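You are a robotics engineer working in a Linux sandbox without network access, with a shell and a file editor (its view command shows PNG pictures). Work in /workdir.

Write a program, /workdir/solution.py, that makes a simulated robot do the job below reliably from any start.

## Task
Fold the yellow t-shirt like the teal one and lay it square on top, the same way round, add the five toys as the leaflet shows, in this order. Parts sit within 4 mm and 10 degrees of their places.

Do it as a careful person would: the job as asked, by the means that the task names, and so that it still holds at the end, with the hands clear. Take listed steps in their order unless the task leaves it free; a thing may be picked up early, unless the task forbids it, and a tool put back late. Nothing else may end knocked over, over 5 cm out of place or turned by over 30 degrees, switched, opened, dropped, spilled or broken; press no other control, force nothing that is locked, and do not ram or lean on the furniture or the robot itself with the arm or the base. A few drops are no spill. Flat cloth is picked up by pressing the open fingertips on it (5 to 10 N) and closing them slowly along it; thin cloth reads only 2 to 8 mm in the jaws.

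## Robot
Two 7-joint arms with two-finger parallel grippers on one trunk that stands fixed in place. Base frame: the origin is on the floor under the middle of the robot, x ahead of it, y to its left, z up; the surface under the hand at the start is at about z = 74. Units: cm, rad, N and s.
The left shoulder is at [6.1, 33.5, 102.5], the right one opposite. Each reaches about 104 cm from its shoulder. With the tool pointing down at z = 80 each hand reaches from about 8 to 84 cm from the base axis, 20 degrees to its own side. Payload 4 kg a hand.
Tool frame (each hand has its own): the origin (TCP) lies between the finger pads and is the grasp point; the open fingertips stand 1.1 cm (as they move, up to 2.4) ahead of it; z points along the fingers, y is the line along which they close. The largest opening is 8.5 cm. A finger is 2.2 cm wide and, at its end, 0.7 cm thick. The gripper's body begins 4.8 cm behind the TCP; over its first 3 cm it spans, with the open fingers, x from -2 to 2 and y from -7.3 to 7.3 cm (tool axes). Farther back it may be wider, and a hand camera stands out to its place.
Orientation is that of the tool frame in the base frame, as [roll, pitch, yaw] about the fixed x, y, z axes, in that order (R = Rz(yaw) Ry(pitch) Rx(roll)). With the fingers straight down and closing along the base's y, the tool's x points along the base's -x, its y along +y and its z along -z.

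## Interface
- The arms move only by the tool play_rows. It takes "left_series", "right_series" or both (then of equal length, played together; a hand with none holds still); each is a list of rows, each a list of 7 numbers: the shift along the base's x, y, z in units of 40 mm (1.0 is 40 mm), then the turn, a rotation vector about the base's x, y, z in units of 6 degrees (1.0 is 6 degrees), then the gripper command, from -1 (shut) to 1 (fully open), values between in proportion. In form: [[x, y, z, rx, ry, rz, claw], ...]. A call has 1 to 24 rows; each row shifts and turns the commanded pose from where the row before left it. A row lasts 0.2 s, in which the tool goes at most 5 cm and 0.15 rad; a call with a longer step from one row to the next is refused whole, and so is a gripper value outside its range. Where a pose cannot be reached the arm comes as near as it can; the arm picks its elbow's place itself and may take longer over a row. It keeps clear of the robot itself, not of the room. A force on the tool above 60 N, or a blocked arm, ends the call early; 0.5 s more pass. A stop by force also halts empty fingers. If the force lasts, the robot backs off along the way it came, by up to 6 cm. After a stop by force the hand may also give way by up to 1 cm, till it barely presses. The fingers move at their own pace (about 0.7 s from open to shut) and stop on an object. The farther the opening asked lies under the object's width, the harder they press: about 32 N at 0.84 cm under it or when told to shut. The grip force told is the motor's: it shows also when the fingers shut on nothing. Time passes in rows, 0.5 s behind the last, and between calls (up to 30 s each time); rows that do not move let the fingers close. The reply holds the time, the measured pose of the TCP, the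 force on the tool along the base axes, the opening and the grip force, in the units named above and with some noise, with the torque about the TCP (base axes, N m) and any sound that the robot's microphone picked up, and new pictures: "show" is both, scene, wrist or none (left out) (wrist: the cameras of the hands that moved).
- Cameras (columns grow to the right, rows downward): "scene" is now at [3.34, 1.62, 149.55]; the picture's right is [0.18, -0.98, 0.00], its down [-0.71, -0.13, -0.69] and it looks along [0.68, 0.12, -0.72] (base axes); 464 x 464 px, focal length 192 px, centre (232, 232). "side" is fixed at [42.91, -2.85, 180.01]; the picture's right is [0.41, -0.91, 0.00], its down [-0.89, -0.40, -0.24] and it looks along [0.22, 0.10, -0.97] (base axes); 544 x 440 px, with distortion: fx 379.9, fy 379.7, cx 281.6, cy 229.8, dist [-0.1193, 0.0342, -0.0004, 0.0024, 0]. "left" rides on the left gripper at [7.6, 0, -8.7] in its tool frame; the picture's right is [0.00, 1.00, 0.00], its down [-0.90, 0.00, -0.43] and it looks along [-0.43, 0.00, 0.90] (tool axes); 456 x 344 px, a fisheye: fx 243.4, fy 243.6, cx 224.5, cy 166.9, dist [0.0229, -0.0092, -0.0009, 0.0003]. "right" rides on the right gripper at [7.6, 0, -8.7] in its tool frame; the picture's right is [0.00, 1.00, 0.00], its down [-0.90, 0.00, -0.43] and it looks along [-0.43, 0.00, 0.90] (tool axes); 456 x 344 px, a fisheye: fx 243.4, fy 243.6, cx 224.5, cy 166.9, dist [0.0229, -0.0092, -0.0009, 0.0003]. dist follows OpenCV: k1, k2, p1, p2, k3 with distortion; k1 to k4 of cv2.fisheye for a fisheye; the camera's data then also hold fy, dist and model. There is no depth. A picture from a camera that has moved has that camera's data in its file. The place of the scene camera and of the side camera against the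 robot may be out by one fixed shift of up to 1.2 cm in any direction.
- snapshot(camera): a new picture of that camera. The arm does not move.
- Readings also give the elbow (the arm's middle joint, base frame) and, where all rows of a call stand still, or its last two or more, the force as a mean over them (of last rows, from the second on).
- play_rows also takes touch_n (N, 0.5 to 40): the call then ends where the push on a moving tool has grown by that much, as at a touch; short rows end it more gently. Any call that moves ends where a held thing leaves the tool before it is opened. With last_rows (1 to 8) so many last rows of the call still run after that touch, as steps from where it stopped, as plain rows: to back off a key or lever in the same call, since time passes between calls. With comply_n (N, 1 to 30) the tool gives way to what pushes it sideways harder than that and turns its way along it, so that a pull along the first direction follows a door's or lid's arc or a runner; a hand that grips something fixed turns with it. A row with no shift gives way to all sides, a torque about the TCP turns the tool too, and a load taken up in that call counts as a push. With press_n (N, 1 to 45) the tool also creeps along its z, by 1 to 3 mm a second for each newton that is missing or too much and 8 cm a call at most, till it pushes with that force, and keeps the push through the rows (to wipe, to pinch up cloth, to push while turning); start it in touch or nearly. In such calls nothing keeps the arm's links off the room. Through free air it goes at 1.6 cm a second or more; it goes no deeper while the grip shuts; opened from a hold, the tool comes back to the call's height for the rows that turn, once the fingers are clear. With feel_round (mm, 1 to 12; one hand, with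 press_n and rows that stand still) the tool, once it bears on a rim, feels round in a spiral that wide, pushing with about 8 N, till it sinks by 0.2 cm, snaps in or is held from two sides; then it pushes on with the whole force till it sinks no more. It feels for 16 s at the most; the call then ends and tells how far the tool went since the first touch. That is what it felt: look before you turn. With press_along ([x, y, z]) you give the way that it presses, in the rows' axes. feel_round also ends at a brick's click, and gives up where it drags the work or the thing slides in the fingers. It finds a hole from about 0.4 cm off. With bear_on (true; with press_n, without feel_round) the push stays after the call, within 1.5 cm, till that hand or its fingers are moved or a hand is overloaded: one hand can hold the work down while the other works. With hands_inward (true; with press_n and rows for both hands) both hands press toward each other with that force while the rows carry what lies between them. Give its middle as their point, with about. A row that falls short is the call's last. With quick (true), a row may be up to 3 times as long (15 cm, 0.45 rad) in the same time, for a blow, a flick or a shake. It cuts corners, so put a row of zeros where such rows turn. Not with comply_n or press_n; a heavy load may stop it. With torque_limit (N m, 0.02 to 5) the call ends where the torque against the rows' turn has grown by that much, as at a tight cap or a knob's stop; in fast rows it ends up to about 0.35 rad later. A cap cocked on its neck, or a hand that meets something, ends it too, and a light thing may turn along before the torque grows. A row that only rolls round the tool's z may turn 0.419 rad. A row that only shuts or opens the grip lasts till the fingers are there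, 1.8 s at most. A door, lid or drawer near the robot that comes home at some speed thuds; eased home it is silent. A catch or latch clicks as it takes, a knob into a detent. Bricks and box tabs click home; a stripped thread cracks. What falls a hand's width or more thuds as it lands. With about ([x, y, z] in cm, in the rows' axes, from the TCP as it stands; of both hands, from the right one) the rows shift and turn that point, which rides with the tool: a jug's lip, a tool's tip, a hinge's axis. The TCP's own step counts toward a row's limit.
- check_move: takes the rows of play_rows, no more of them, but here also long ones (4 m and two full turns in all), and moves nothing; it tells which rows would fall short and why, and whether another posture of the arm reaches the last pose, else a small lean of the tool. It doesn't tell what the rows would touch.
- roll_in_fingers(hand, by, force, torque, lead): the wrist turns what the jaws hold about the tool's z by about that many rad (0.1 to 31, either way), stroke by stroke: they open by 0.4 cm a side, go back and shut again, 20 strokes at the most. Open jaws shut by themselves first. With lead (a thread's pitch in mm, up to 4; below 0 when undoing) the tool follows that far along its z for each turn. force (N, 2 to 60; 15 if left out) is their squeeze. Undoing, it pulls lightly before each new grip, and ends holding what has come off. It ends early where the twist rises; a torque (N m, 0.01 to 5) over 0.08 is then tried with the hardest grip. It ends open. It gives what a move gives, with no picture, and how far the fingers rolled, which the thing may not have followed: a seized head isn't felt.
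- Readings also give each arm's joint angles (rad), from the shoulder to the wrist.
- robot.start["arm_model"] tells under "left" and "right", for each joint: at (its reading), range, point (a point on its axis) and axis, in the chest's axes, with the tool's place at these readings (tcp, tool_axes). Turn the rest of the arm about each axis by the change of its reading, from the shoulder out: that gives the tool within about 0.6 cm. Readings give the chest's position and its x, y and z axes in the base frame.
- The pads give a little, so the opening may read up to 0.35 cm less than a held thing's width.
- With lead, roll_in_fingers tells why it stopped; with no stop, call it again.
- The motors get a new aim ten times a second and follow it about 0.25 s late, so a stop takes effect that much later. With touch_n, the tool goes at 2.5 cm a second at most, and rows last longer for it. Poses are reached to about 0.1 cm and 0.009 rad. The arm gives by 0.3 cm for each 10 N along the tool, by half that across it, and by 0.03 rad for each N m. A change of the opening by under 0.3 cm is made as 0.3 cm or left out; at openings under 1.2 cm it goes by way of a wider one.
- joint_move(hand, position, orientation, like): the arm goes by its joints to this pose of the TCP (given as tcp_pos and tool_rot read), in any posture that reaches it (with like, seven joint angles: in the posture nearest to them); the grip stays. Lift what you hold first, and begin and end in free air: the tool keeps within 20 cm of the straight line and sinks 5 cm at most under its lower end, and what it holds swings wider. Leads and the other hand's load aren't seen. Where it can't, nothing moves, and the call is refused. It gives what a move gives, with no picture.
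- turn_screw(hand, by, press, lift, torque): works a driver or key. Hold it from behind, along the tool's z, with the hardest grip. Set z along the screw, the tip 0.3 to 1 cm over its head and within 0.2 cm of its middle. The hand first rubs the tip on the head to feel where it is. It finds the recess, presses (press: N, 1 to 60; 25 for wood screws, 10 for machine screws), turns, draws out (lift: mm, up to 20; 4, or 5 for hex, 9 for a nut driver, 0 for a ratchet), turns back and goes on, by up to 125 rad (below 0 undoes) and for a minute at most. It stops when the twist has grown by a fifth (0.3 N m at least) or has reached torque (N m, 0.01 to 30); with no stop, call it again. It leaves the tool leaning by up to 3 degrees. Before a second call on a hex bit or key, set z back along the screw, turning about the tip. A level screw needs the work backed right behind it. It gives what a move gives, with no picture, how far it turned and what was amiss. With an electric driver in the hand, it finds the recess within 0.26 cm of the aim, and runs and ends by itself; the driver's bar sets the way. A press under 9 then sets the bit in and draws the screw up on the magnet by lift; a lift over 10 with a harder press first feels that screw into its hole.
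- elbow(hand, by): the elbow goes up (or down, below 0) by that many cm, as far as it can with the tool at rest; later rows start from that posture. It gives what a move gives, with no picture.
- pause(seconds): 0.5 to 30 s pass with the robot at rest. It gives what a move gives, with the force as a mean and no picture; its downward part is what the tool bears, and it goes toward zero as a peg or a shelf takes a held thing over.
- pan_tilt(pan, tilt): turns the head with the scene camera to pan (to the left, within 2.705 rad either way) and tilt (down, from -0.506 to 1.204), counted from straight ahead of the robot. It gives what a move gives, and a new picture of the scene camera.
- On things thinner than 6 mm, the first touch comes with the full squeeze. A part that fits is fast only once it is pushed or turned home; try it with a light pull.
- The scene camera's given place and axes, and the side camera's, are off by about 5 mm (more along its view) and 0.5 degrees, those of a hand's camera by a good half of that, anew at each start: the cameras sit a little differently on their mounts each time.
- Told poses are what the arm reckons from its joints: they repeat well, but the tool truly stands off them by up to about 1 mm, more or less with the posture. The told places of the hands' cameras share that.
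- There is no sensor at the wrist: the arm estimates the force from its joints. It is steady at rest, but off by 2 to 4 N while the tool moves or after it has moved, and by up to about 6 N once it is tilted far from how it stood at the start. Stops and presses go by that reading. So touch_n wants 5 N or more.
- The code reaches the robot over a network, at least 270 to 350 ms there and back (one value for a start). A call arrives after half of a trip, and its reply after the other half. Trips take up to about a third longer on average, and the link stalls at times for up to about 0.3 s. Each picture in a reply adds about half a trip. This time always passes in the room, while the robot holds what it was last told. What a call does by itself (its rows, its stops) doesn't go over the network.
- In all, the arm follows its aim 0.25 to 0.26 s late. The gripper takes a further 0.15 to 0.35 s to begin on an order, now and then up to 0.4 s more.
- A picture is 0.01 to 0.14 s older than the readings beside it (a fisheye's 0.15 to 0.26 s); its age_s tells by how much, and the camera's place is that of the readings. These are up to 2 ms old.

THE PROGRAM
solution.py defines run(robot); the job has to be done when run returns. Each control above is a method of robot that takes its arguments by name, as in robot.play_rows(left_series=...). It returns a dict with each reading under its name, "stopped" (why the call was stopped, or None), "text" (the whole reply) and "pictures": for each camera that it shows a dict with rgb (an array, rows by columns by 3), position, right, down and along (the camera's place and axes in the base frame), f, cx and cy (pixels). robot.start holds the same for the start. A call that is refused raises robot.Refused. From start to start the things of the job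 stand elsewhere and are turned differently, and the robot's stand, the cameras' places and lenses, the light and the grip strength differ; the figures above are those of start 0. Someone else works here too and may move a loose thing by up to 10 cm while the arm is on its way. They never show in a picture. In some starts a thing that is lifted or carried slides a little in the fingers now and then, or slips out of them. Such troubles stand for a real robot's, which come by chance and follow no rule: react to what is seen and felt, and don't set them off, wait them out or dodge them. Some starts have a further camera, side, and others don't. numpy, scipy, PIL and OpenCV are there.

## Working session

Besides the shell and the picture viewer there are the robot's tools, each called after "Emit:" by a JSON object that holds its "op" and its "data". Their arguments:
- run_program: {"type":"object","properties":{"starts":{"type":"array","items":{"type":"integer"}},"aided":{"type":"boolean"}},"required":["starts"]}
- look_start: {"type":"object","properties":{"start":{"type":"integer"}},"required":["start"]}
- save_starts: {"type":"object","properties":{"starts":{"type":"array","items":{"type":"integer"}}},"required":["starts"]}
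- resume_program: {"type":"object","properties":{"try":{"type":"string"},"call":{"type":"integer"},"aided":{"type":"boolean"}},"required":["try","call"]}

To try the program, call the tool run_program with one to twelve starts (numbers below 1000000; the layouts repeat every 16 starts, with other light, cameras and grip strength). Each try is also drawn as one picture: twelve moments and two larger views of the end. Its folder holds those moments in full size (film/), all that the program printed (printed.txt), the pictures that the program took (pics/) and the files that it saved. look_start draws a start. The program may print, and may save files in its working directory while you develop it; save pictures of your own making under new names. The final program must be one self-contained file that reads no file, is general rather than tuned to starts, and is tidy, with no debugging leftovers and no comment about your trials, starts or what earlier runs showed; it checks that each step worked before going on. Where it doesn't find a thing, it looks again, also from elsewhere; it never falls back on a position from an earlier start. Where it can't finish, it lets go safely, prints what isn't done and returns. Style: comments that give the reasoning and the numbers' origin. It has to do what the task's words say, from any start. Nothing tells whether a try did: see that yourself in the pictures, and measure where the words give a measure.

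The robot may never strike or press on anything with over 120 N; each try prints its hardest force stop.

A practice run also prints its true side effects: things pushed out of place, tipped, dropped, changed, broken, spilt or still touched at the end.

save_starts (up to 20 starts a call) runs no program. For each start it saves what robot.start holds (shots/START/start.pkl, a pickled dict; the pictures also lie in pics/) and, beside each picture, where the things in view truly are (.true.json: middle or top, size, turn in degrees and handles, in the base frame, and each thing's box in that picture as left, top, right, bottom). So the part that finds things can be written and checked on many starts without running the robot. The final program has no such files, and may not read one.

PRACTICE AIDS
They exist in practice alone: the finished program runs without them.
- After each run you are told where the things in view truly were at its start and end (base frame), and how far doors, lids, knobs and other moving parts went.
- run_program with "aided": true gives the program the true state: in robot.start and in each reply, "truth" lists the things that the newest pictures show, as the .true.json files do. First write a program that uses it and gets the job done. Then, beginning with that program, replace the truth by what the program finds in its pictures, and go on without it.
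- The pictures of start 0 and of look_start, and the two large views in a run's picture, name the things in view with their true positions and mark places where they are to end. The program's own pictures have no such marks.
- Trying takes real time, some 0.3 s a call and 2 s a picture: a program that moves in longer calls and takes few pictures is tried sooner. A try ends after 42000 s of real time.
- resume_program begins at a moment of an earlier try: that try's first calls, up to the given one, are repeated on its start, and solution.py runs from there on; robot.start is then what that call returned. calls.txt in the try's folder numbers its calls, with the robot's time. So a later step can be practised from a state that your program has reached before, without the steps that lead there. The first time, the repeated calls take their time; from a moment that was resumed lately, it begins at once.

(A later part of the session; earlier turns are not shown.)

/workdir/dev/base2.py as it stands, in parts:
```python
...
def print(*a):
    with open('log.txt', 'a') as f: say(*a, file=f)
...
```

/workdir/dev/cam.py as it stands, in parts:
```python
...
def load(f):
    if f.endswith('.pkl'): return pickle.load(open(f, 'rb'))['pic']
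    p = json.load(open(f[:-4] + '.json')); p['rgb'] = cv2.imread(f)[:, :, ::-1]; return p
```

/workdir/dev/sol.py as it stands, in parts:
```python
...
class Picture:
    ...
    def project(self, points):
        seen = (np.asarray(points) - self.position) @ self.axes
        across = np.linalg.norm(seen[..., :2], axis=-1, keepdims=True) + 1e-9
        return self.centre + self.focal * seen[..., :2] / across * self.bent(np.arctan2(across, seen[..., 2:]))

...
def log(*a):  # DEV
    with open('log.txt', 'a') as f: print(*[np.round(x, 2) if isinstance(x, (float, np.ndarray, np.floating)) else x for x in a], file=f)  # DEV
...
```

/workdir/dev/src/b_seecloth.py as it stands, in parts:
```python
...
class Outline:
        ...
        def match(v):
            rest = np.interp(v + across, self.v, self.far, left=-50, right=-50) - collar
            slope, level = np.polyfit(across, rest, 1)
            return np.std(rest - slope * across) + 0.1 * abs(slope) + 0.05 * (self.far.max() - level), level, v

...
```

```bash
cd /workdir; cat dev/cam.py dev/mont.py dev/mock.py; python3 - <<'E'
import pickle,glob
f=sorted(glob.glob('runs/006_start0/s*hover*'))
print(f)
d=pickle.load(open(f[0],'rb'))
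print(d.keys()); print({k:v for k,v in d['pic'].items() if k!='rgb'})
for t in d['truth']: print(t)
E
```

```text
import numpy as np, cv2, pickle, json
def project(p, P):
    d = np.asarray(P, float) - np.asarray(p['position'])
    x, y, z = d @ np.asarray(p['right']), d @ np.asarray(p['down']), d @ np.asarray(p['along'])
    fy = p.get('fy', p['f'])
    if p.get('model') == 'fisheye':
        r = np.hypot(x, y) + 1e-9; th = np.arctan2(r, z); k = p['dist']
        s = th * (1 + k[0]*th**2 + k[1]*th**4 + k[2]*th**6 + k[3]*th**8) / r
        u, v = x * s, y * s; ok = th < 1.3
    else:
        ok = z > 1; z = np.maximum(z, 1); u, v = x / z, y / z
        if 'dist' in p:
            k = p['dist']; r2 = u*u + v*v; s = 1 + k[0]*r2 + k[1]*r2*r2; ok &= r2 < 1.5
            u, v = u*s + 2*k[2]*u*v + k[3]*(r2 + 2*u*u), v*s + k[2]*(r2 + 2*v*v) + 2*k[3]*u*v
    return np.where(ok, p['f']*u + p['cx'], -99), np.where(ok, fy*v + p['cy'], -99)
def ortho(p, o, ang, ur, vr, z, ppc=10, grid=True):
    """picture up = u axis, picture left = +v"""
    U, V = np.meshgrid(np.arange(ur[1], ur[0], -1/ppc), np.arange(vr[1], vr[0], -1/ppc), indexing='ij')
    c, s = np.cos(ang), np.sin(ang)
    P = np.stack([o[0] + c*U - s*V, o[1] + s*U + c*V, np.full_like(U, z)], -1)
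    u, v = project(p, P)
    im = cv2.remap(np.ascontiguousarray(p['rgb'][:, :, ::-1]), u.astype('f4') - 0.5, v.astype('f4') - 0.5, cv2.INTER_CUBIC)
    if grid:
        ov = im.copy()
        for a in range(int(np.ceil(ur[0]/5))*5, int(ur[1])+1, 5):
            r = int(round((ur[1]-a)*ppc)); cv2.line(ov, (0, r), (im.shape[1], r), (255,255,255), 1); cv2.putText(im, str(a), (2, r-2), 0, 0.35, (0,0,255), 1); cv2.putText(ov, str(a), (2, r-2), 0, 0.35, (0,0,255), 1)
        for a in range(int(np.ceil(vr[0]/5))*5, int(vr[1])+1, 5):
            r = int(round((vr[1]-a)*ppc)); cv2.line(ov, (r, 0), (r, im.shape[0]), (255,255,255), 1); cv2.putText(im, str(a), (r+2, im.shape[0]-4), 0, 0.35, (0,0,255), 1); cv2.putText(ov, str(a), (r+2, im.shape[0]-4), 0, 0.35, (0,0,255), 1)
        im = cv2.addWeighted(im, 0.7, ov, 0.3, 0)
    return im
def load(f):
    if f.endswith('.pkl'): return pickle.load(open(f, 'rb'))['pic']
    p = json.load(open(f[:-4] + '.json')); p['rgb'] = cv2.imread(f)[:, :, ::-1]; return p
import sys,cv2,numpy as np
# usage: mont.py out cols scale rot180 files...
out,cols,sc,rot=sys.argv[1],int(sys.argv[2]),float(sys.argv[3]),int(sys.argv[4])
ims=[]
for f in sys.argv[5:]:
    if f.endswith('.pkl'):
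        import pickle; im=pickle.load(open(f,'rb'))['pic']['rgb'][:,:,::-1].copy()
    else: im=cv2.imread(f)
    if rot: im=im[::-1,::-1].copy()
    im=cv2.resize(im,None,fx=sc,fy=sc,interpolation=cv2.INTER_CUBIC if sc>=1 else cv2.INTER_AREA)
    cv2.putText(im,f.split('/')[-1][:-4],(5,16),0,0.5,(0,0,255),1)
    ims.append(im)
H=max(i.shape[0] for i in ims);W=max(i.shape[1] for i in ims)
rows=(len(ims)+cols-1)//cols
o=np.zeros((rows*H,cols*W,3),np.uint8)
for k,i in enumerate(ims): o[k//cols*H:k//cols*H+i.shape[0],k%cols*W:k%cols*W+i.shape[1]]=i
cv2.imwrite(out,o)
import sys,pickle,glob,os,numpy as np,inspect
from scipy.spatial.transform import Rotation as R
sys.path.insert(0,'/workdir'); os.makedirs('/tmp/mock',exist_ok=True); os.chdir('/tmp/mock'); os.system('rm -f log.txt')
import solution
class M:
    class Refused(Exception): pass
    def __init__(s):
        s.start=pickle.load(open('/workdir/shots/9/start.pkl','rb')); s.st={k:v for k,v in s.start.items() if k!='pictures'}
        s.start['truth']=pickle.load(open('/workdir/runs/006_start9/s01_tray_right.pkl','rb'))['truth']
    def joint_move(s,hand,position,orientation,like=None): s.st[hand+'_tcp_pos']=position; s.st[hand+'_tool_rot']=orientation; return dict(s.st)
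    def check_move(s,**k):
        assert all(len(v)<=24 for v in k.values()),[len(v) for v in k.values()]
        return {'text':'every row is in reach'}
    def play_rows(s,show=None,**k):
        for h in ('left','right'):
            for r in k.get(h+'_series',[]):
                r=np.array(r); assert np.linalg.norm(r[:3])*4<=5 and np.radians(np.linalg.norm(r[3:6])*6)<=0.15,r
                s.st[h+'_tcp_pos']=list(s.st[h+'_tcp_pos']+r[:3]*4); s.st[h+'_tool_rot']=list((R.from_rotvec(np.radians(r[3:6]*6))*R.from_euler('xyz',s.st[h+'_tool_rot'])).as_euler('xyz')); s.st[h+'_opening']=max(0.6,(r[6]+1)*4.26)
        s.st['t']+=0.8+0.2*len(k.get('left_series',k.get('right_series')))
        return dict(s.st)
    def snapshot(s,camera):
        tag=inspect.stack()[1].frame.f_locals.get('tag')
        f={'flip':'005_start9/s03_flip_left','tuck':'005_start9/s07_tuck_left','pile':'006_start9/s01_tray_right','end':'005_start9/s12_end_right'}.get(tag)
        p=pickle.load(open(f'/workdir/runs/{f}.pkl','rb'))['pic'] if f else dict(s.start['pictures'][camera])
        if tag=='hover': p['rgb']=p['rgb']*0
        return {'pictures':{camera:p}}
solution.run(M()); print(open('log.txt').read())
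['runs/006_start0/s07_hover0_right.pkl', 'runs/006_start0/s13_hover1_right.pkl', 'runs/006_start0/s19_hover2_right.pkl', 'runs/006_start0/s25_hover3_right.pkl', 'runs/006_start0/s31_hover4_right.pkl']
dict_keys(['pic', 'truth', 'reply'])
{'position': array([ 66.54, -30.27,  99.2 ]), 'right': array([-0.7063, -0.7079,  0.0036]), 'down': array([-0.6955,  0.6948,  0.1829]), 'along': array([-0.132 ,  0.1267, -0.9831]), 'f': 243.4, 'cx': 224.5, 'cy': 166.9, 'fy': 243.6, 'dist': array([ 0.0229, -0.0092, -0.0009,  0.0003]), 'model': 'fisheye', 'age_s': 0.216}
{'name': 'yellow t-shirt', 'centre': [77.9, 41.2, 74.2], 'corners': [[54.2, 25.4, 74.2], [88.5, 15.6, 74.3], [90.2, 66.0, 74.3], [55.4, 58.7, 74.2]], 'top_z': 74.8, 'own_corners': [[54.2, 25.4, 74.2], [55.4, 58.7, 74.2], [90.2, 66.0, 74.3], [88.5, 15.6, 74.3]], 'lies_open': 1.0, 'neck': [98.1, 40.5, 74.2]}
{'name': 'bubble bottle', 'centre': [62.8, -26.8, 78.6], 'size': [3.2, 3.2, 9.2], 'yaw': 46.0, 'tilt': 0, 'foot_top_z': [74.0, 83.2]}
{'name': 'kaleidoscope', 'centre': [76.6, -32.7, 79.2], 'size': [2.9, 2.9, 10.5], 'yaw': 96.0, 'tilt': 0, 'foot_top_z': [74.0, 84.5]}
{'name': 'dough tub', 'centre': [51.0, -34.8, 77.3], 'size': [4.0, 4.0, 6.6], 'yaw': 103.0, 'tilt': 0, 'foot_top_z': [74.0, 80.6]}
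{'name': 'sidewalk chalk', 'centre': [72.3, -27.2, 78.5], 'size': [2.5, 2.5, 9.0], 'yaw': -17.0, 'tilt': 0, 'foot_top_z': [74.0, 83.0]}
{'name': 'bead tube', 'centre': [64.9, -35.9, 77.9], 'size': [3.5, 3.5, 7.8], 'yaw': -39.0, 'tilt': 0, 'foot_top_z': [74.0, 81.8]}
{'name': 'gift tray', 'centre': [65.0, -5.5, 75.8], 'size': [31.6, 29.2, 3.6], 'yaw': -90.0, 'tilt': 0, 'foot_top_z': [74.0, 77.6]}
{'name': 'folded teal t-shirt', 'centre': [64.9, -2.3, 75.4], 'size': [18.9, 22.9, 2.1], 'yaw': -90.0, 'tilt': 0, 'foot_top_z': [74.4, 76.5]}
{'name': 'gift tray leaflet', 'centre': [97.6, -9.5, 87.3], 'size': [42.0, 19.3, 26.5], 'yaw': -102.0, 'tilt': 0, 'foot_top_z': [74.0, 100.5]}
```

```bash
cd /workdir; mkdir -p view; r=runs/006_start3; python3 dev/mont.py view/a.png 3 1.3 0 $r/s01* $r/s02* $r/s03* $r/s04* $r/s05* $r/s07* $r/s08* $r/s09* $r/s10*
```

```text
(no output)
```

View /workdir/view/a.png

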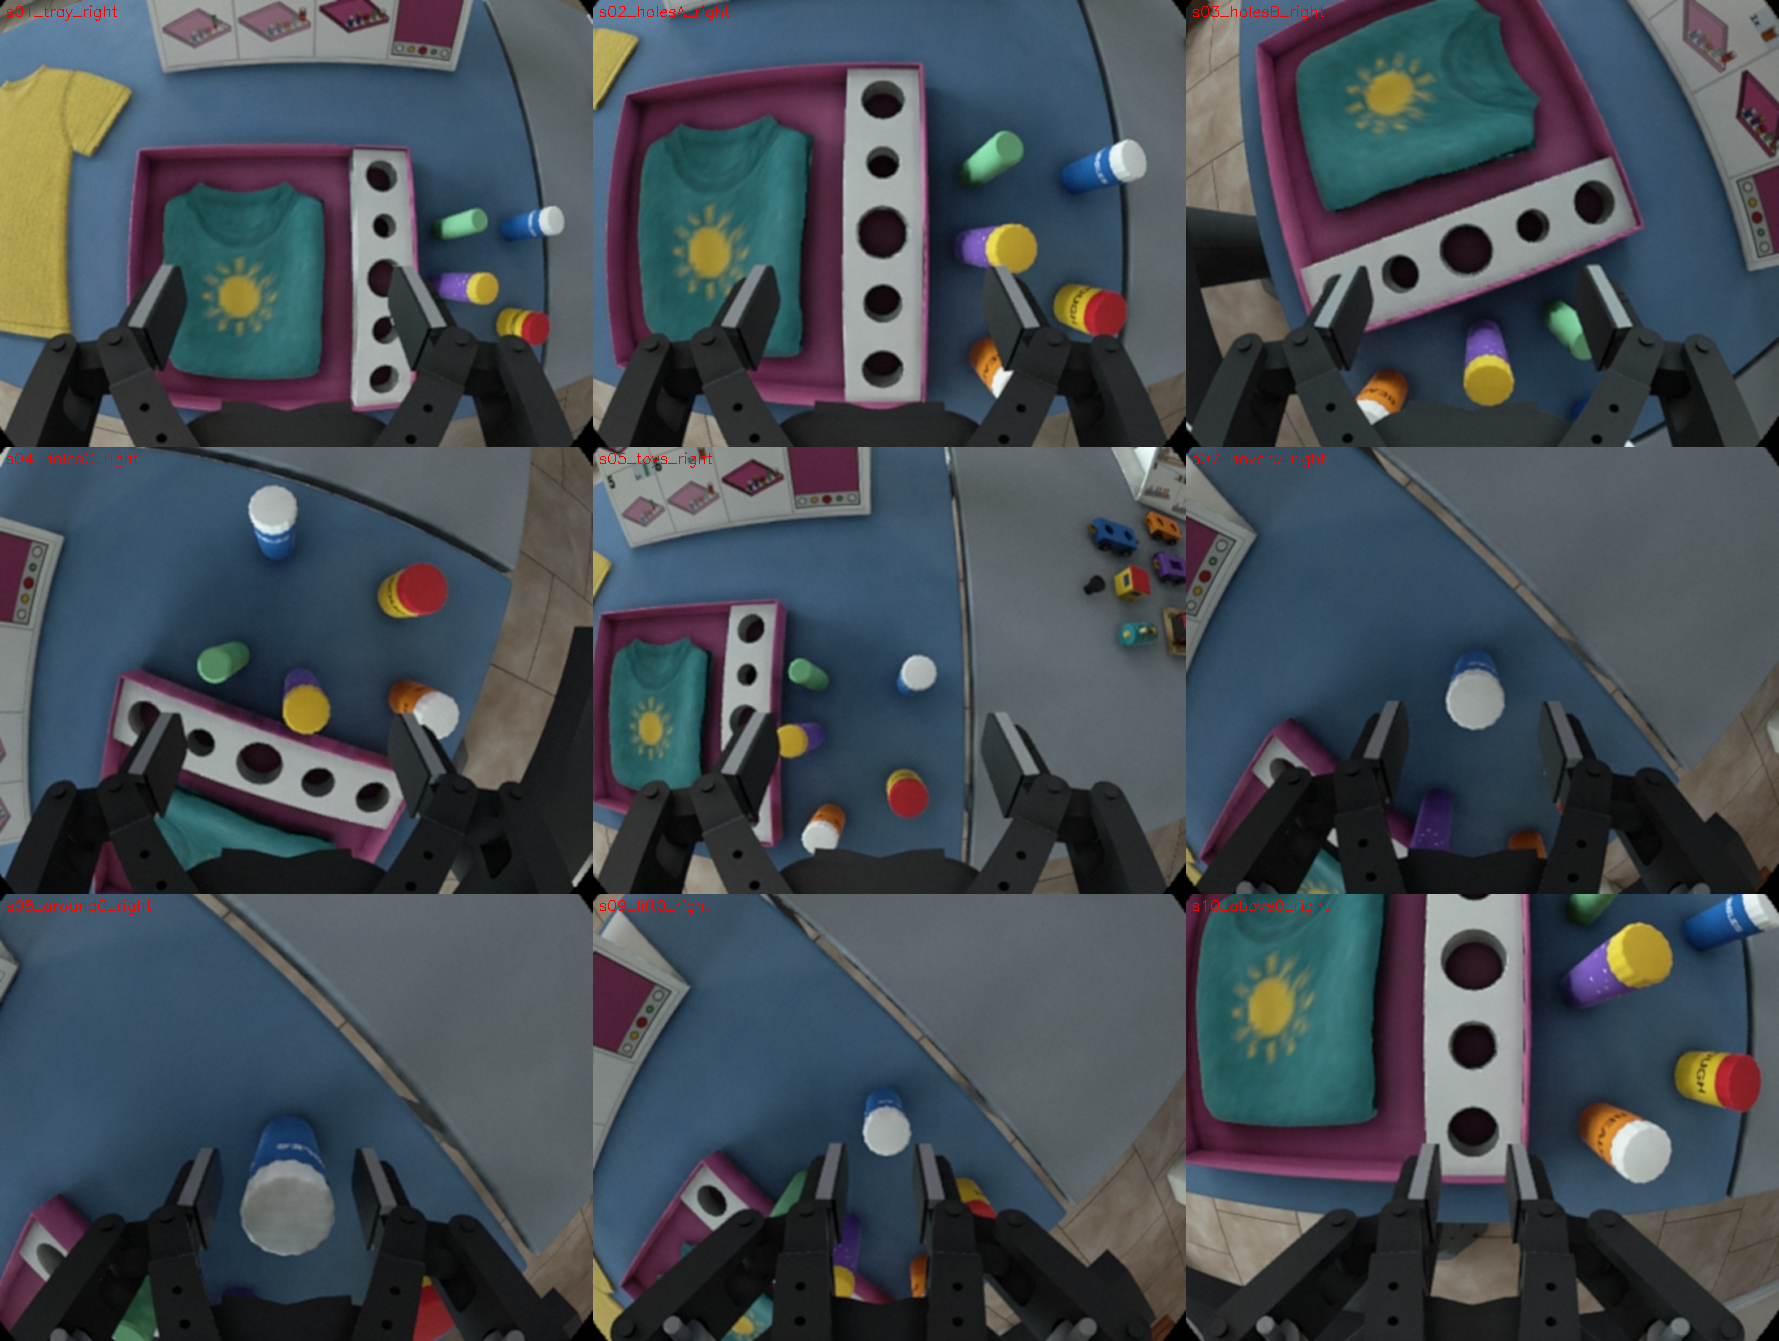

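```bash
cd /workdir; r=runs/006_start0; python3 dev/mont.py view/a.png 4 1.0 0 $r/s08* $r/s09* $r/s10* $r/s12* $r/s14* $r/s15* $r/s16* $r/s18* $r/s20* $r/s21* $r/s22* $r/s24* $r/s26* $r/s27* $r/s28* $r/s30* $r/s32* $r/s33* $r/s34* $r/s36*; grep -h -B2 -A3 "left the tool" runs/006*/log.txt | cut -c1-260
```

```text
   grip bead tube [39.0, -38.1, 77.9] tilt 0 yaw -78.0 tcp [ 39.08 -38.19  80.34] 3.49 18.6 [1.3, -2.1, -1.2]
   lift bead tube [38.9, -38.0, 89.4] tilt 0 yaw -79.0 tcp [ 38.93 -38.01  91.79] 3.49 18.5 [1.7, -1.4, -0.9]
  !! stopped stopped in row 9 (right hand): the held thing left the tool; the commanded pose is now the measured one
  !! short right 7.0 0.2 [ 66.2 -17.8  84.9] ["right joints allow a turn about the tool's z of: [3.491, -4.014]", 'heard: thud', 'stopped in row 9 (right hand): the held thing left the tool; the commanded pose is now the measured one']
   above off=[0. 0.] bead tube [64.2, -41.4, 75.8] tilt 90 yaw -108.0 tcp [ 64.85 -18.75  91.71] 3.13 0.0 [0.4, -3.1, 0.3]
   in bead tube [64.2, -41.4, 75.8] tilt 90 yaw -108.0 tcp [ 66.31 -17.84  80.41] 3.13 0.1 [-0.5, -1.7, 0.5]
   done bead tube [60.7, -51.8, 75.8] tilt 90 yaw -108.0 tcp [ 66.3  -17.92  88.97] 5.12 0.1 [1.1, -0.9, -0.6]
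--
   around bubble bottle [60.3, -37.1, 78.6] tilt 0 yaw 83.0 tcp [ 60.34 -37.13  81.71] 5.66 0.0 [0.5, 0.4, 2.0]
   grip bubble bottle [60.3, -37.1, 78.6] tilt 0 yaw 83.0 tcp [ 60.33 -37.12  81.73] 3.12 12.8 [0.5, 0.4, 2.2]
  !! stopped stopped in row 3 (right hand): the held thing left the tool; the commanded pose is now the measured one
   lift bubble bottle [60.3, -37.4, 78.6] tilt 2 yaw 87.0 tcp [ 60.29 -37.06  93.26] 2.81 0.2 [-0.5, 2.0, 0.8]
   above off=[0. 0.] bubble bottle [60.5, -37.4, 78.6] tilt 0 yaw 87.0 tcp [ 43.74 -17.82  86.32] 2.85 0.2 [1.8, 1.3, -0.6]
   in bubble bottle [60.5, -37.4, 78.6] tilt 0 yaw 87.0 tcp [ 43.83 -17.84  81.85] 2.85 0.0 [0.5, 2.0, 0.3]
--
   around dough tub [47.9, -36.4, 77.3] tilt 0 yaw -126.0 tcp [ 47.89 -36.45  80.32] 6.51 0.1 [-0.3, 1.0, 0.2]
   grip dough tub [47.9, -36.4, 77.3] tilt 0 yaw -126.0 tcp [ 47.88 -36.43  80.37] 3.98 16.9 [-0.1, 0.8, 0.2]
  !! stopped stopped in row 3 (right hand): the held thing left the tool; the commanded pose is now the measured one
   lift dough tub [48.0, -36.1, 77.3] tilt 0 yaw -131.0 tcp [ 47.87 -36.32  91.74] 3.59 0.0 [0.8, 1.7, -0.2]
   above off=[0. 0.] dough tub [48.0, -36.1, 77.3] tilt 0 yaw -131.0 tcp [ 55.09 -17.74  84.89] 3.59 0.1 [0.0, 1.9, -0.1]
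   in dough tub [48.0, -36.1, 77.3] tilt 0 yaw -131.0 tcp [ 54.9  -17.96  80.47] 3.59 0.1 [1.2, 1.4, 0.6]
```

View /workdir/view/a.png

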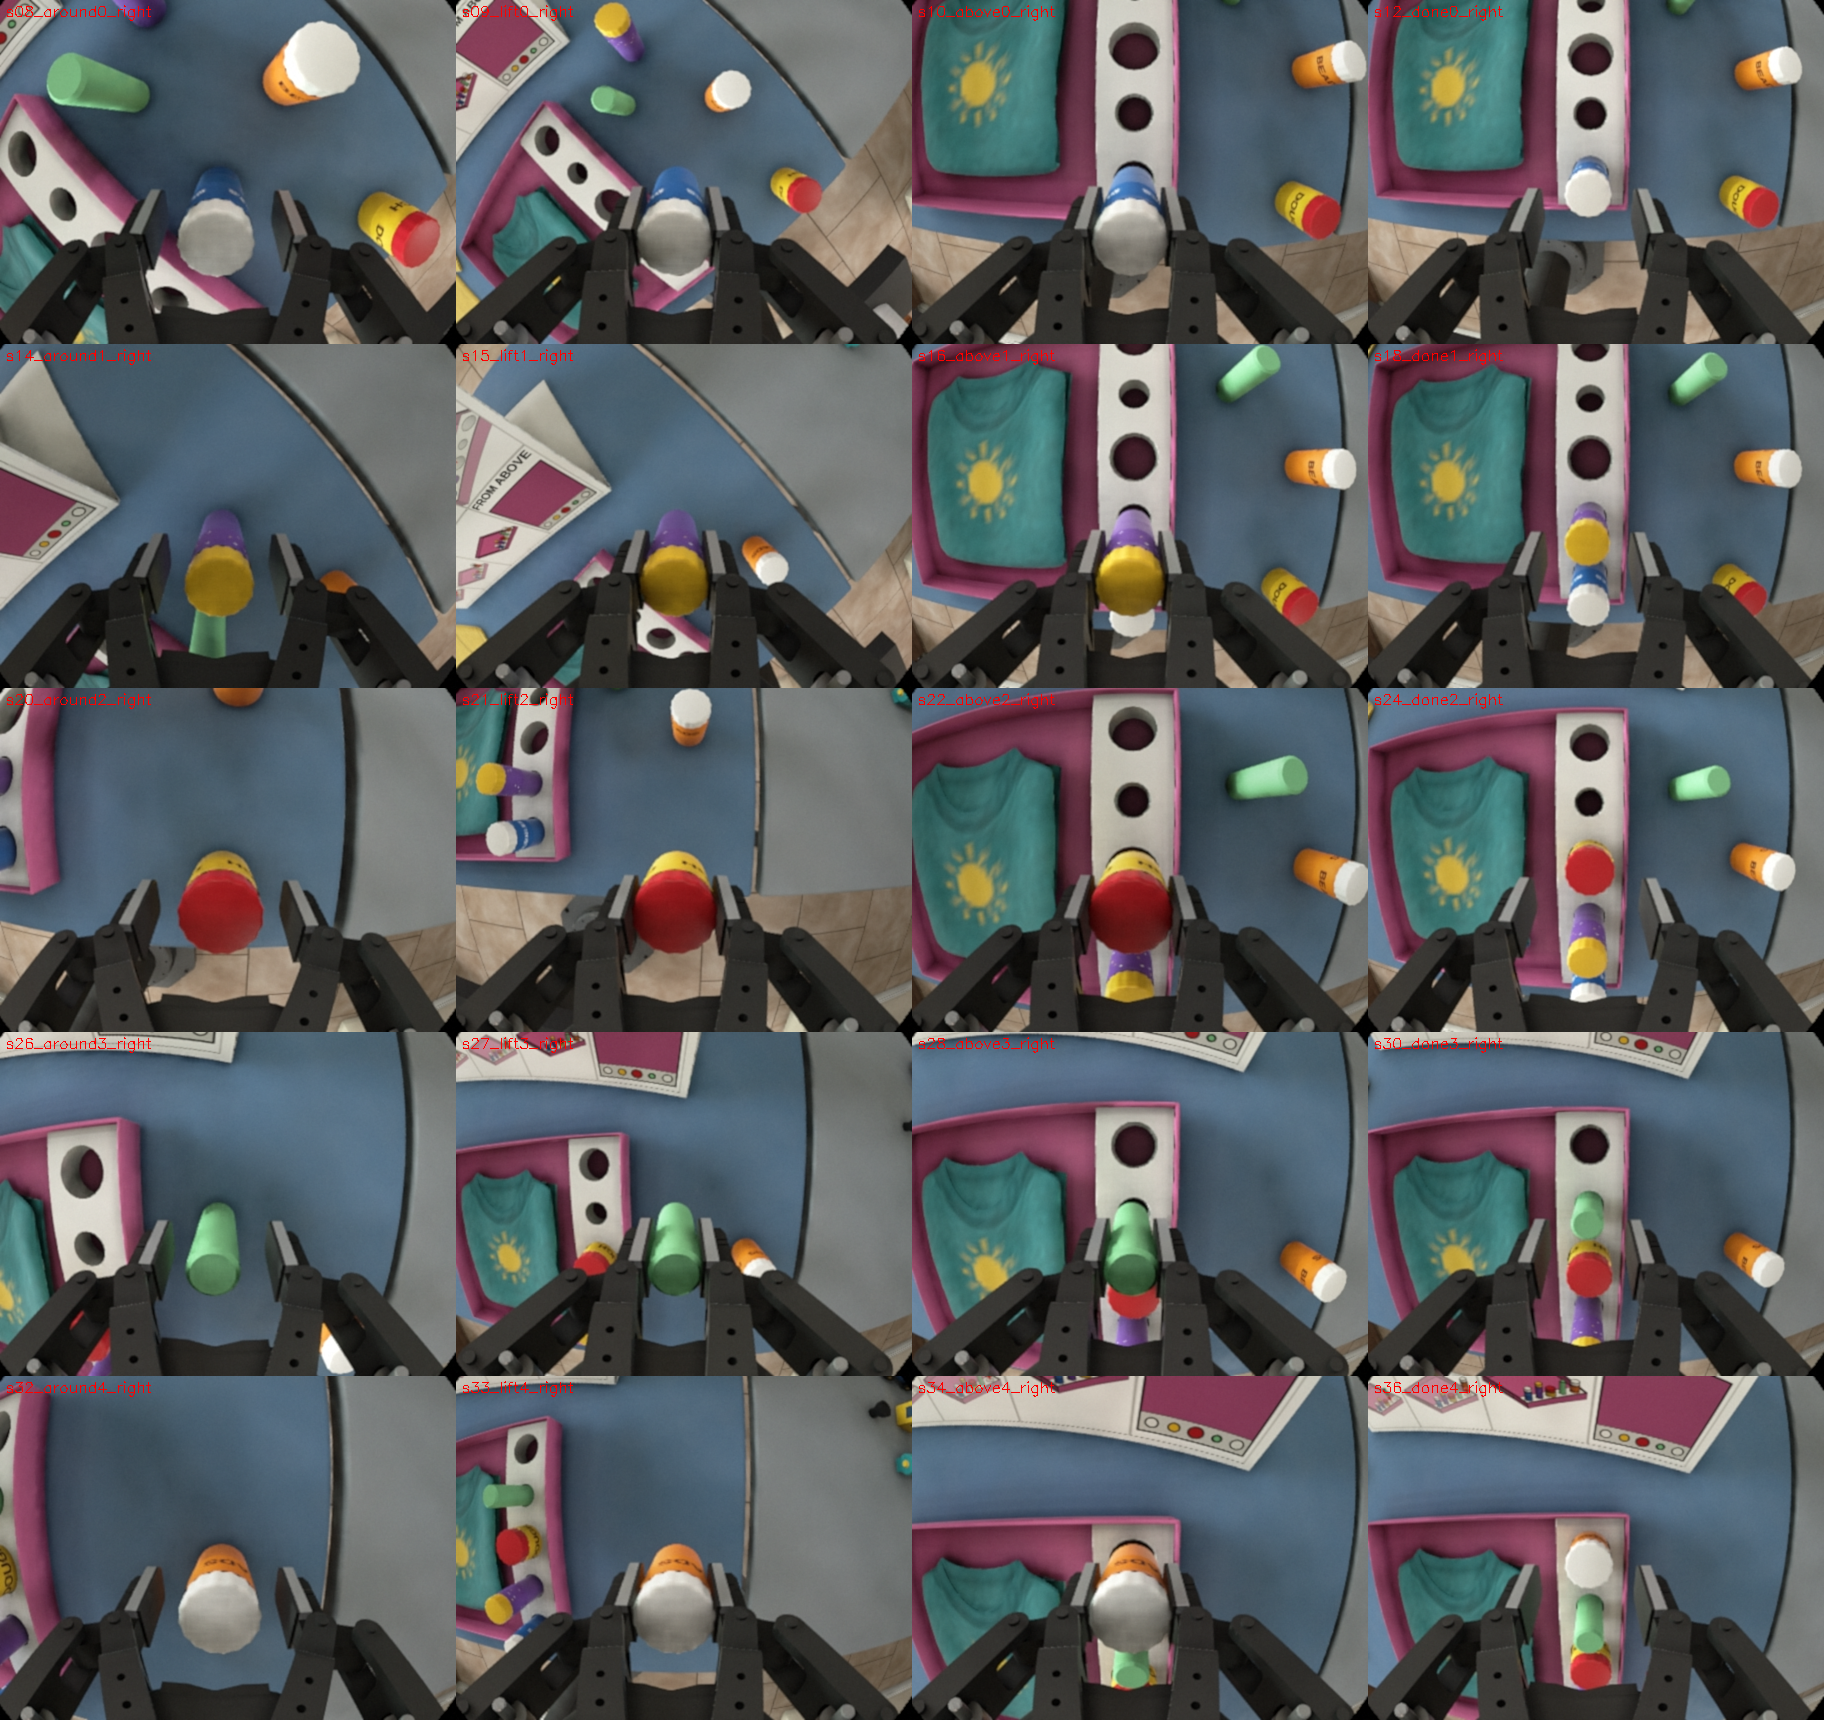

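```bash
cd /workdir; grep -h MOVED runs/006*/log.txt; python3 - <<'E'
import pickle,glob,numpy as np
from scipy.spatial.transform import Rotation as R
N=['bubble bottle','kaleidoscope','dough tub','sidewalk chalk','bead tube']
import re
for r in sorted(glob.glob('runs/006*')):
    print(r, open(r+'/printed.txt').read()[-300:].replace('\n',' | ')[:0])
    for l in open(r+'/log.txt'):
        m=re.match(r'\s+(grip|lift|above off=\[.*?\]|done) (.*?) \[(.*?)\] tilt (\d+) yaw \S+ tcp \[(.*?)\] (\S+) (\S+)',l)
        if m:
            c=np.array([float(x) for x in m[3].split(',')]); t=np.array([float(x) for x in m[5].split()])
            if m[1]=='grip': print('  ',m[2][:8].ljust(8),end=' ')
            print(m[1][:1], np.round(c-t,1), m[4], m[7] if m[1]=='lift' else '', m[1][10:] , end=' | ' if m[1]!='done' else '\n')
E
```

```text
runs/006_start0 
   bubble b g [ 0.   0.1 -3.1] 0   | l [-0.  -0.  -3.1] 0 10.0  | a [-0.   0.  -3.1] 1  [0. 0.] | d [ -0.1   0.1 -10. ] 0  
   kaleidos g [-0.1  0.  -3.8] 0   | l [-0.1  0.1 -3.7] 0 18.6  | a [-0.1 -0.1 -3.7] 0  [0. 0.] | d [ 0.   0.1 -9.4] 0  
   dough tu g [ 0. -0. -3.] 0   | l [ 0.  0. -3.] 0 18.5  | a [-0.  -0.1 -3.1] 0  [0. 0.] | d [  0.1  -0.  -11.3] 0  
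   sidewalk g [ 0.   0.2 -3. ] 0   | l [ 0.   0.1 -3. ] 1 18.6  | a [ 0.   0.  -3.1] 1  [0. 0.] | d [  0.1   0.2 -10.1] 0  
   bead tub g [-0.1 -0.1 -2.4] 0   | l [-0.   0.  -2.4] 0 17.3  | a [-0.2 -0.  -2.5] 0  [0. 0.] | d [  0.1  -0.  -10.4] 0  
runs/006_start1 
   bubble b g [-0.1  0.  -3.2] 0   | l [-0.1 -0.  -3.2] 0 10.2  | a [ 0.  0. -3.] 0  [0. 0.] | d [ -0.1  -0.  -10. ] 0  
   kaleidos g [ 0.   0.  -3.9] 0   | l [ 0.  -0.1 -3.8] 1 18.5  | a [ 0.1  0.  -3.9] 1  [0. 0.] | d [-0.   0.1 -9.4] 0  
   dough tu g [-0.  -0.1 -2.9] 0   | l [-0.1  0.  -3. ] 0 17.2  | a [-0.  -0.1 -3.4] 1  [0. 0.] | d [ -0.   -0.  -11.2] 0  
   sidewalk g [-0.1  0.  -3.1] 0   | l [-0.1 -0.  -3.2] 1 17.2  | a [-0.1 -0.1 -3.3] 1  [0. 0.] | d [ -0.1   0.1 -10. ] 0  
   bead tub g [-0.1  0.1 -2.4] 0   | l [-0.   0.  -2.4] 0 18.5  | a [ -0.6 -22.6 -15.9] 90  [0. 0.] | d [ -5.6 -33.9 -13.2] 90  
runs/006_start13 
   bubble b g [-0.  -0.  -3.2] 0   | l [ 0.1  0.  -3.1] 0 16.0  | a [-0.   0.  -3.1] 0  [-0.2  0. ] | d [  0.    0.1 -10. ] 0  
   kaleidos g [-0.  -0.  -3.8] 0   | l [-0.1  0.  -3.8] 0 20.2  | a [-0.  -0.  -3.8] 1  [ 0.  -0.3] | d [ 0.   0.4 -9.3] 1  
   dough tu g [ 0.   0.  -3.1] 0   | l [ 0.1 -0.1 -3.1] 0 21.7  | a [-0.   0.  -3.1] 0  [0 0] | d [  0.    0.  -11.3] 0  
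   sidewalk g [-0.2  0.1 -3. ] 0   | l [-0.2  0.  -3. ] 0 17.3  | a [-0.3  0.  -3.1] 1  [0.1 0. ] | d [-0.1  0.1 -9.9] 0  
   bead tub g [-0.  -0.1 -2.4] 0   | l [ 0.1  0.  -2.5] 0 17.0  | a [ 0.1 -0.  -2.3] 0  [0.   0.15] | d [  0.    0.  -10.7] 0  
runs/006_start20 
   bubble b g [ 0.  -0.  -3.2] 0   | l [ 0.1 -0.1 -3.2] 0 7.8  | a [ 0.1  0.  -3.1] 0  [0. 0.] | d [ -0.  -0. -10.] 0  
   kaleidos g [ 0.1 -0.1 -3.8] 0   | l [ 0.1  0.  -3.8] 0 20.8  | a [ 0.2  0.  -3.7] 1  [0. 0.] | d [ 0.   0.  -9.2] 0  
   dough tu g [ 0. -0. -3.] 0   | l [ 0.  -0.  -2.9] 0 20.8  | a [ 0.1 -0.  -3. ] 1  [0. 0.] | d [  0.1   0.1 -11.3] 0  
   sidewalk g [-0.1 -0.  -3. ] 0   | l [ 0.  0. -3.] 0 5.2  | a [ 0.  0. -3.] 0  [0. 0.] | d [ 0.1  0.  -9.9] 0  
   bead tub g [-0.   0.  -2.3] 0   | l [-0.1  0.  -2.3] 0 5.8  | a [-0.  -0.  -2.3] 0  [0. 0.] | d [ -0.1  -0.2 -10.6] 0  
runs/006_start26 
   bubble b g [-0.1  0.1 -3.1] 0   | l [-0.   0.1 -3.2] 0 10.7  | a [-0.1  0.1 -3.2] 0  [0 0] | d [ -0.1   0.1 -10.1] 0  
   kaleidos g [ 0.  -0.  -3.8] 0   | l [-0.   0.1 -3.8] 1 19.1  | a [ 0.1  0.1 -3.8] 1  [0.1 0. ] | d [-0.1 -0.  -9.4] 0  
   dough tu g [ 0.1 -0.1 -3.1] 0   | l [ 0.2  0.1 -3. ] 0 17.1  | a [ 0.1  0.1 -3.1] 0  [0.   0.15] | d [  0.3   0.  -11.4] 0  
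   sidewalk g [-0.  0. -3.] 0   | l [-0.   0.1 -3. ] 0 18.3  | a [-0.1  0.1 -3. ] 1  [-0.2  0. ] | d [  3.7  -0.2 -10.8] 90  
   bead tub g [ 0.1 -0.  -2.4] 0   | l [ 0.   0.  -2.5] 0 19.3  | a [ 0.1  0.1 -2.3] 1  [ 0.  -0.3] | d [-0.1 -1.9 -6.2] 29  
runs/006_start3 
   bubble b g [-0.   0.  -3.1] 0   | l [  0.   -0.3 -14.7] 2 0.2  | a [ 16.8 -19.6  -7.7] 0  [0. 0.] | d [ 16.6 -19.5 -10.5] 0  
   kaleidos g [ 0.  -0.  -3.8] 0   | l [ 0.1  0.  -3.8] 0 20.2  | a [ 0.1  0.1 -3.8] 0  [0. 0.] | d [ 0.1  0.1 -9.5] 0  
   dough tu g [ 0.   0.  -3.1] 0   | l [  0.1   0.2 -14.4] 0 0.0  | a [ -7.1 -18.4  -7.6] 0  [0. 0.] | d [ -7.  -18.2 -11.8] 0  
   sidewalk g [ 0.   0.1 -3. ] 0   | l [ 0.1  0.  -3.1] 0 19.7  | a [ 0.  -0.  -3.2] 0  [0. 0.] | d [  0.1   0.  -10.1] 0  
   bead tub g [ 0.   0.  -2.4] 0   | l [ 0.   0.1 -2.5] 0 20.0  | a [-0.  -0.  -2.6] 0  [0. 0.] | d [  0.1   0.1 -10.4] 0  
runs/006_start8 
   bubble b g [ 0.   0.  -3.2] 0   | l [ 0.  -0.  -3.2] 0 14.6  | a [-0.   0.  -3.1] 0  [-0.2  0. ] | d [  0.   -0.  -10.1] 0  
   kaleidos g [-0.1 -0.  -3.9] 0   | l [ 0.  -0.  -3.8] 0 19.3  | a [-0.1 -0.  -3.8] 0  [ 0.  -0.3] | d [-0.2  0.5 -6.9] 4  
   dough tu g [-0.  -0.1 -3.1] 0   | l [ 0.1  0.  -3. ] 0 19.7  | a [-0.   0.  -3.1] 0  [0 0] | d [  0.    0.  -11.4] 0  
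   sidewalk g [ 0. -0. -3.] 0   | l [ 0.   0.  -3.1] 0 18.8  | a [ 0.  -0.  -3.2] 0  [0.1 0. ] | d [ -0.    0.  -10.1] 0  
   bead tub g [-0.1  0.  -2.4] 0   | l [ 0.1  0.1 -2.5] 0 19.5  | a [-0.  -0.  -2.4] 1  [0.   0.15] | d [ -0.    0.1 -10.5] 0  
runs/006_start9 
   bubble b g [ 0.   0.  -3.1] 0   | l [ 0.   0.1 -3.2] 0 11.2  | a [-0.1  0.  -3.2] 0  [ 0.  -0.3] | d [  0.    0.1 -10. ] 0  
   kaleidos g [-0.  -0.  -3.8] 0   | l [ 0.1 -0.  -3.7] 0 17.7  | a [ 0.1  0.1 -3.7] 0  [0 0] | d [ 0.1  0.1 -9.5] 0  
   dough tu g [ 0.1 -0.1 -3. ] 0   | l [ 0.1  0.1 -3. ] 0 17.3  | a [ 0.   0.1 -3. ] 0  [0.1 0. ] | d [  0.1   0.  -11.3] 0  
   sidewalk g [-0.1 -0.1 -3. ] 0   | l [ 0.1  0.  -3. ] 1 18.5  | a [-0.1  0.  -3.1] 1  [0.   0.15] | d [  0.   -0.  -10.1] 0  
   bead tub g [ 0.   0.  -2.5] 0   | l [ 0.1  0.1 -2.4] 0 17.7  | a [ 0.   0.1 -2.5] 1  [-0.2  0. ] | d [ -0.    0.2 -10.4] 0  
```

```bash
cd /workdir; python3 - <<'E'
import pickle,glob,numpy as np,cv2,sys
sys.path.insert(0,'dev'); from cam import *
N=['bubble bottle','kaleidoscope','dough tub','sidewalk chalk','bead tube']
# side-on rectified views of each toy: plane through its axis facing the camera
rows=[]
for r in ['runs/006_start0','runs/006_start9','runs/006_start13']:
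    row=[]
    for n in N:
        best=None
        for f in glob.glob(r+'/s*.pkl'):
            d=pickle.load(open(f,'rb')); p=d['pic']
            for t in d['truth']:
                if t['name']==n and t['tilt']==0 and abs(t['foot_top_z'][0]-74)<0.05:
                    c=np.array(t['centre']); v=p['position']-c; u,w=project(p,c)
                    if 50<u<400 and 40<w<180:
                        s=np.hypot(*v[:2])/np.linalg.norm(v)**2
                        if best is None or s>best[0]: best=(s,p,c,t,f)
        s,p,c,t,f=best; v=p['position']-c; e=np.array([-v[1],v[0],0]); e/=np.linalg.norm(e)
        A,Z=np.meshgrid(np.arange(-4,4,1/36),np.arange(87.5,71.5,-1/36))
        P=np.array([c[0],c[1],0])+A[...,None]*e+Z[...,None]*np.array([0,0,1])
        u,w=project(p,P); im=cv2.remap(np.ascontiguousarray(p['rgb'][:,:,::-1]),u.astype('f4')-.5,w.astype('f4')-.5,cv2.INTER_CUBIC)
        for z in range(74,86): cv2.line(im,(0,int((87.5-z)*36)),(40,int((87.5-z)*36)),(0,0,255),1); cv2.putText(im,str(z-74),(0,int((87.5-z)*36)-2),0,.4,(0,0,255))
        for a in (-1,1): cv2.line(im,(int((4+a*t['size'][0]/2)*36),0),(int((4+a*t['size'][0]/2)*36),60),(0,0,255),1)
        row.append(im)
    rows.append(np.hstack(row))
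cv2.imwrite('view/a.png',np.vstack(rows))
E
```

```text
Traceback (most recent call last):
  File "<stdin>", line 18, in <module>
TypeError: cannot unpack non-iterable NoneType object
```

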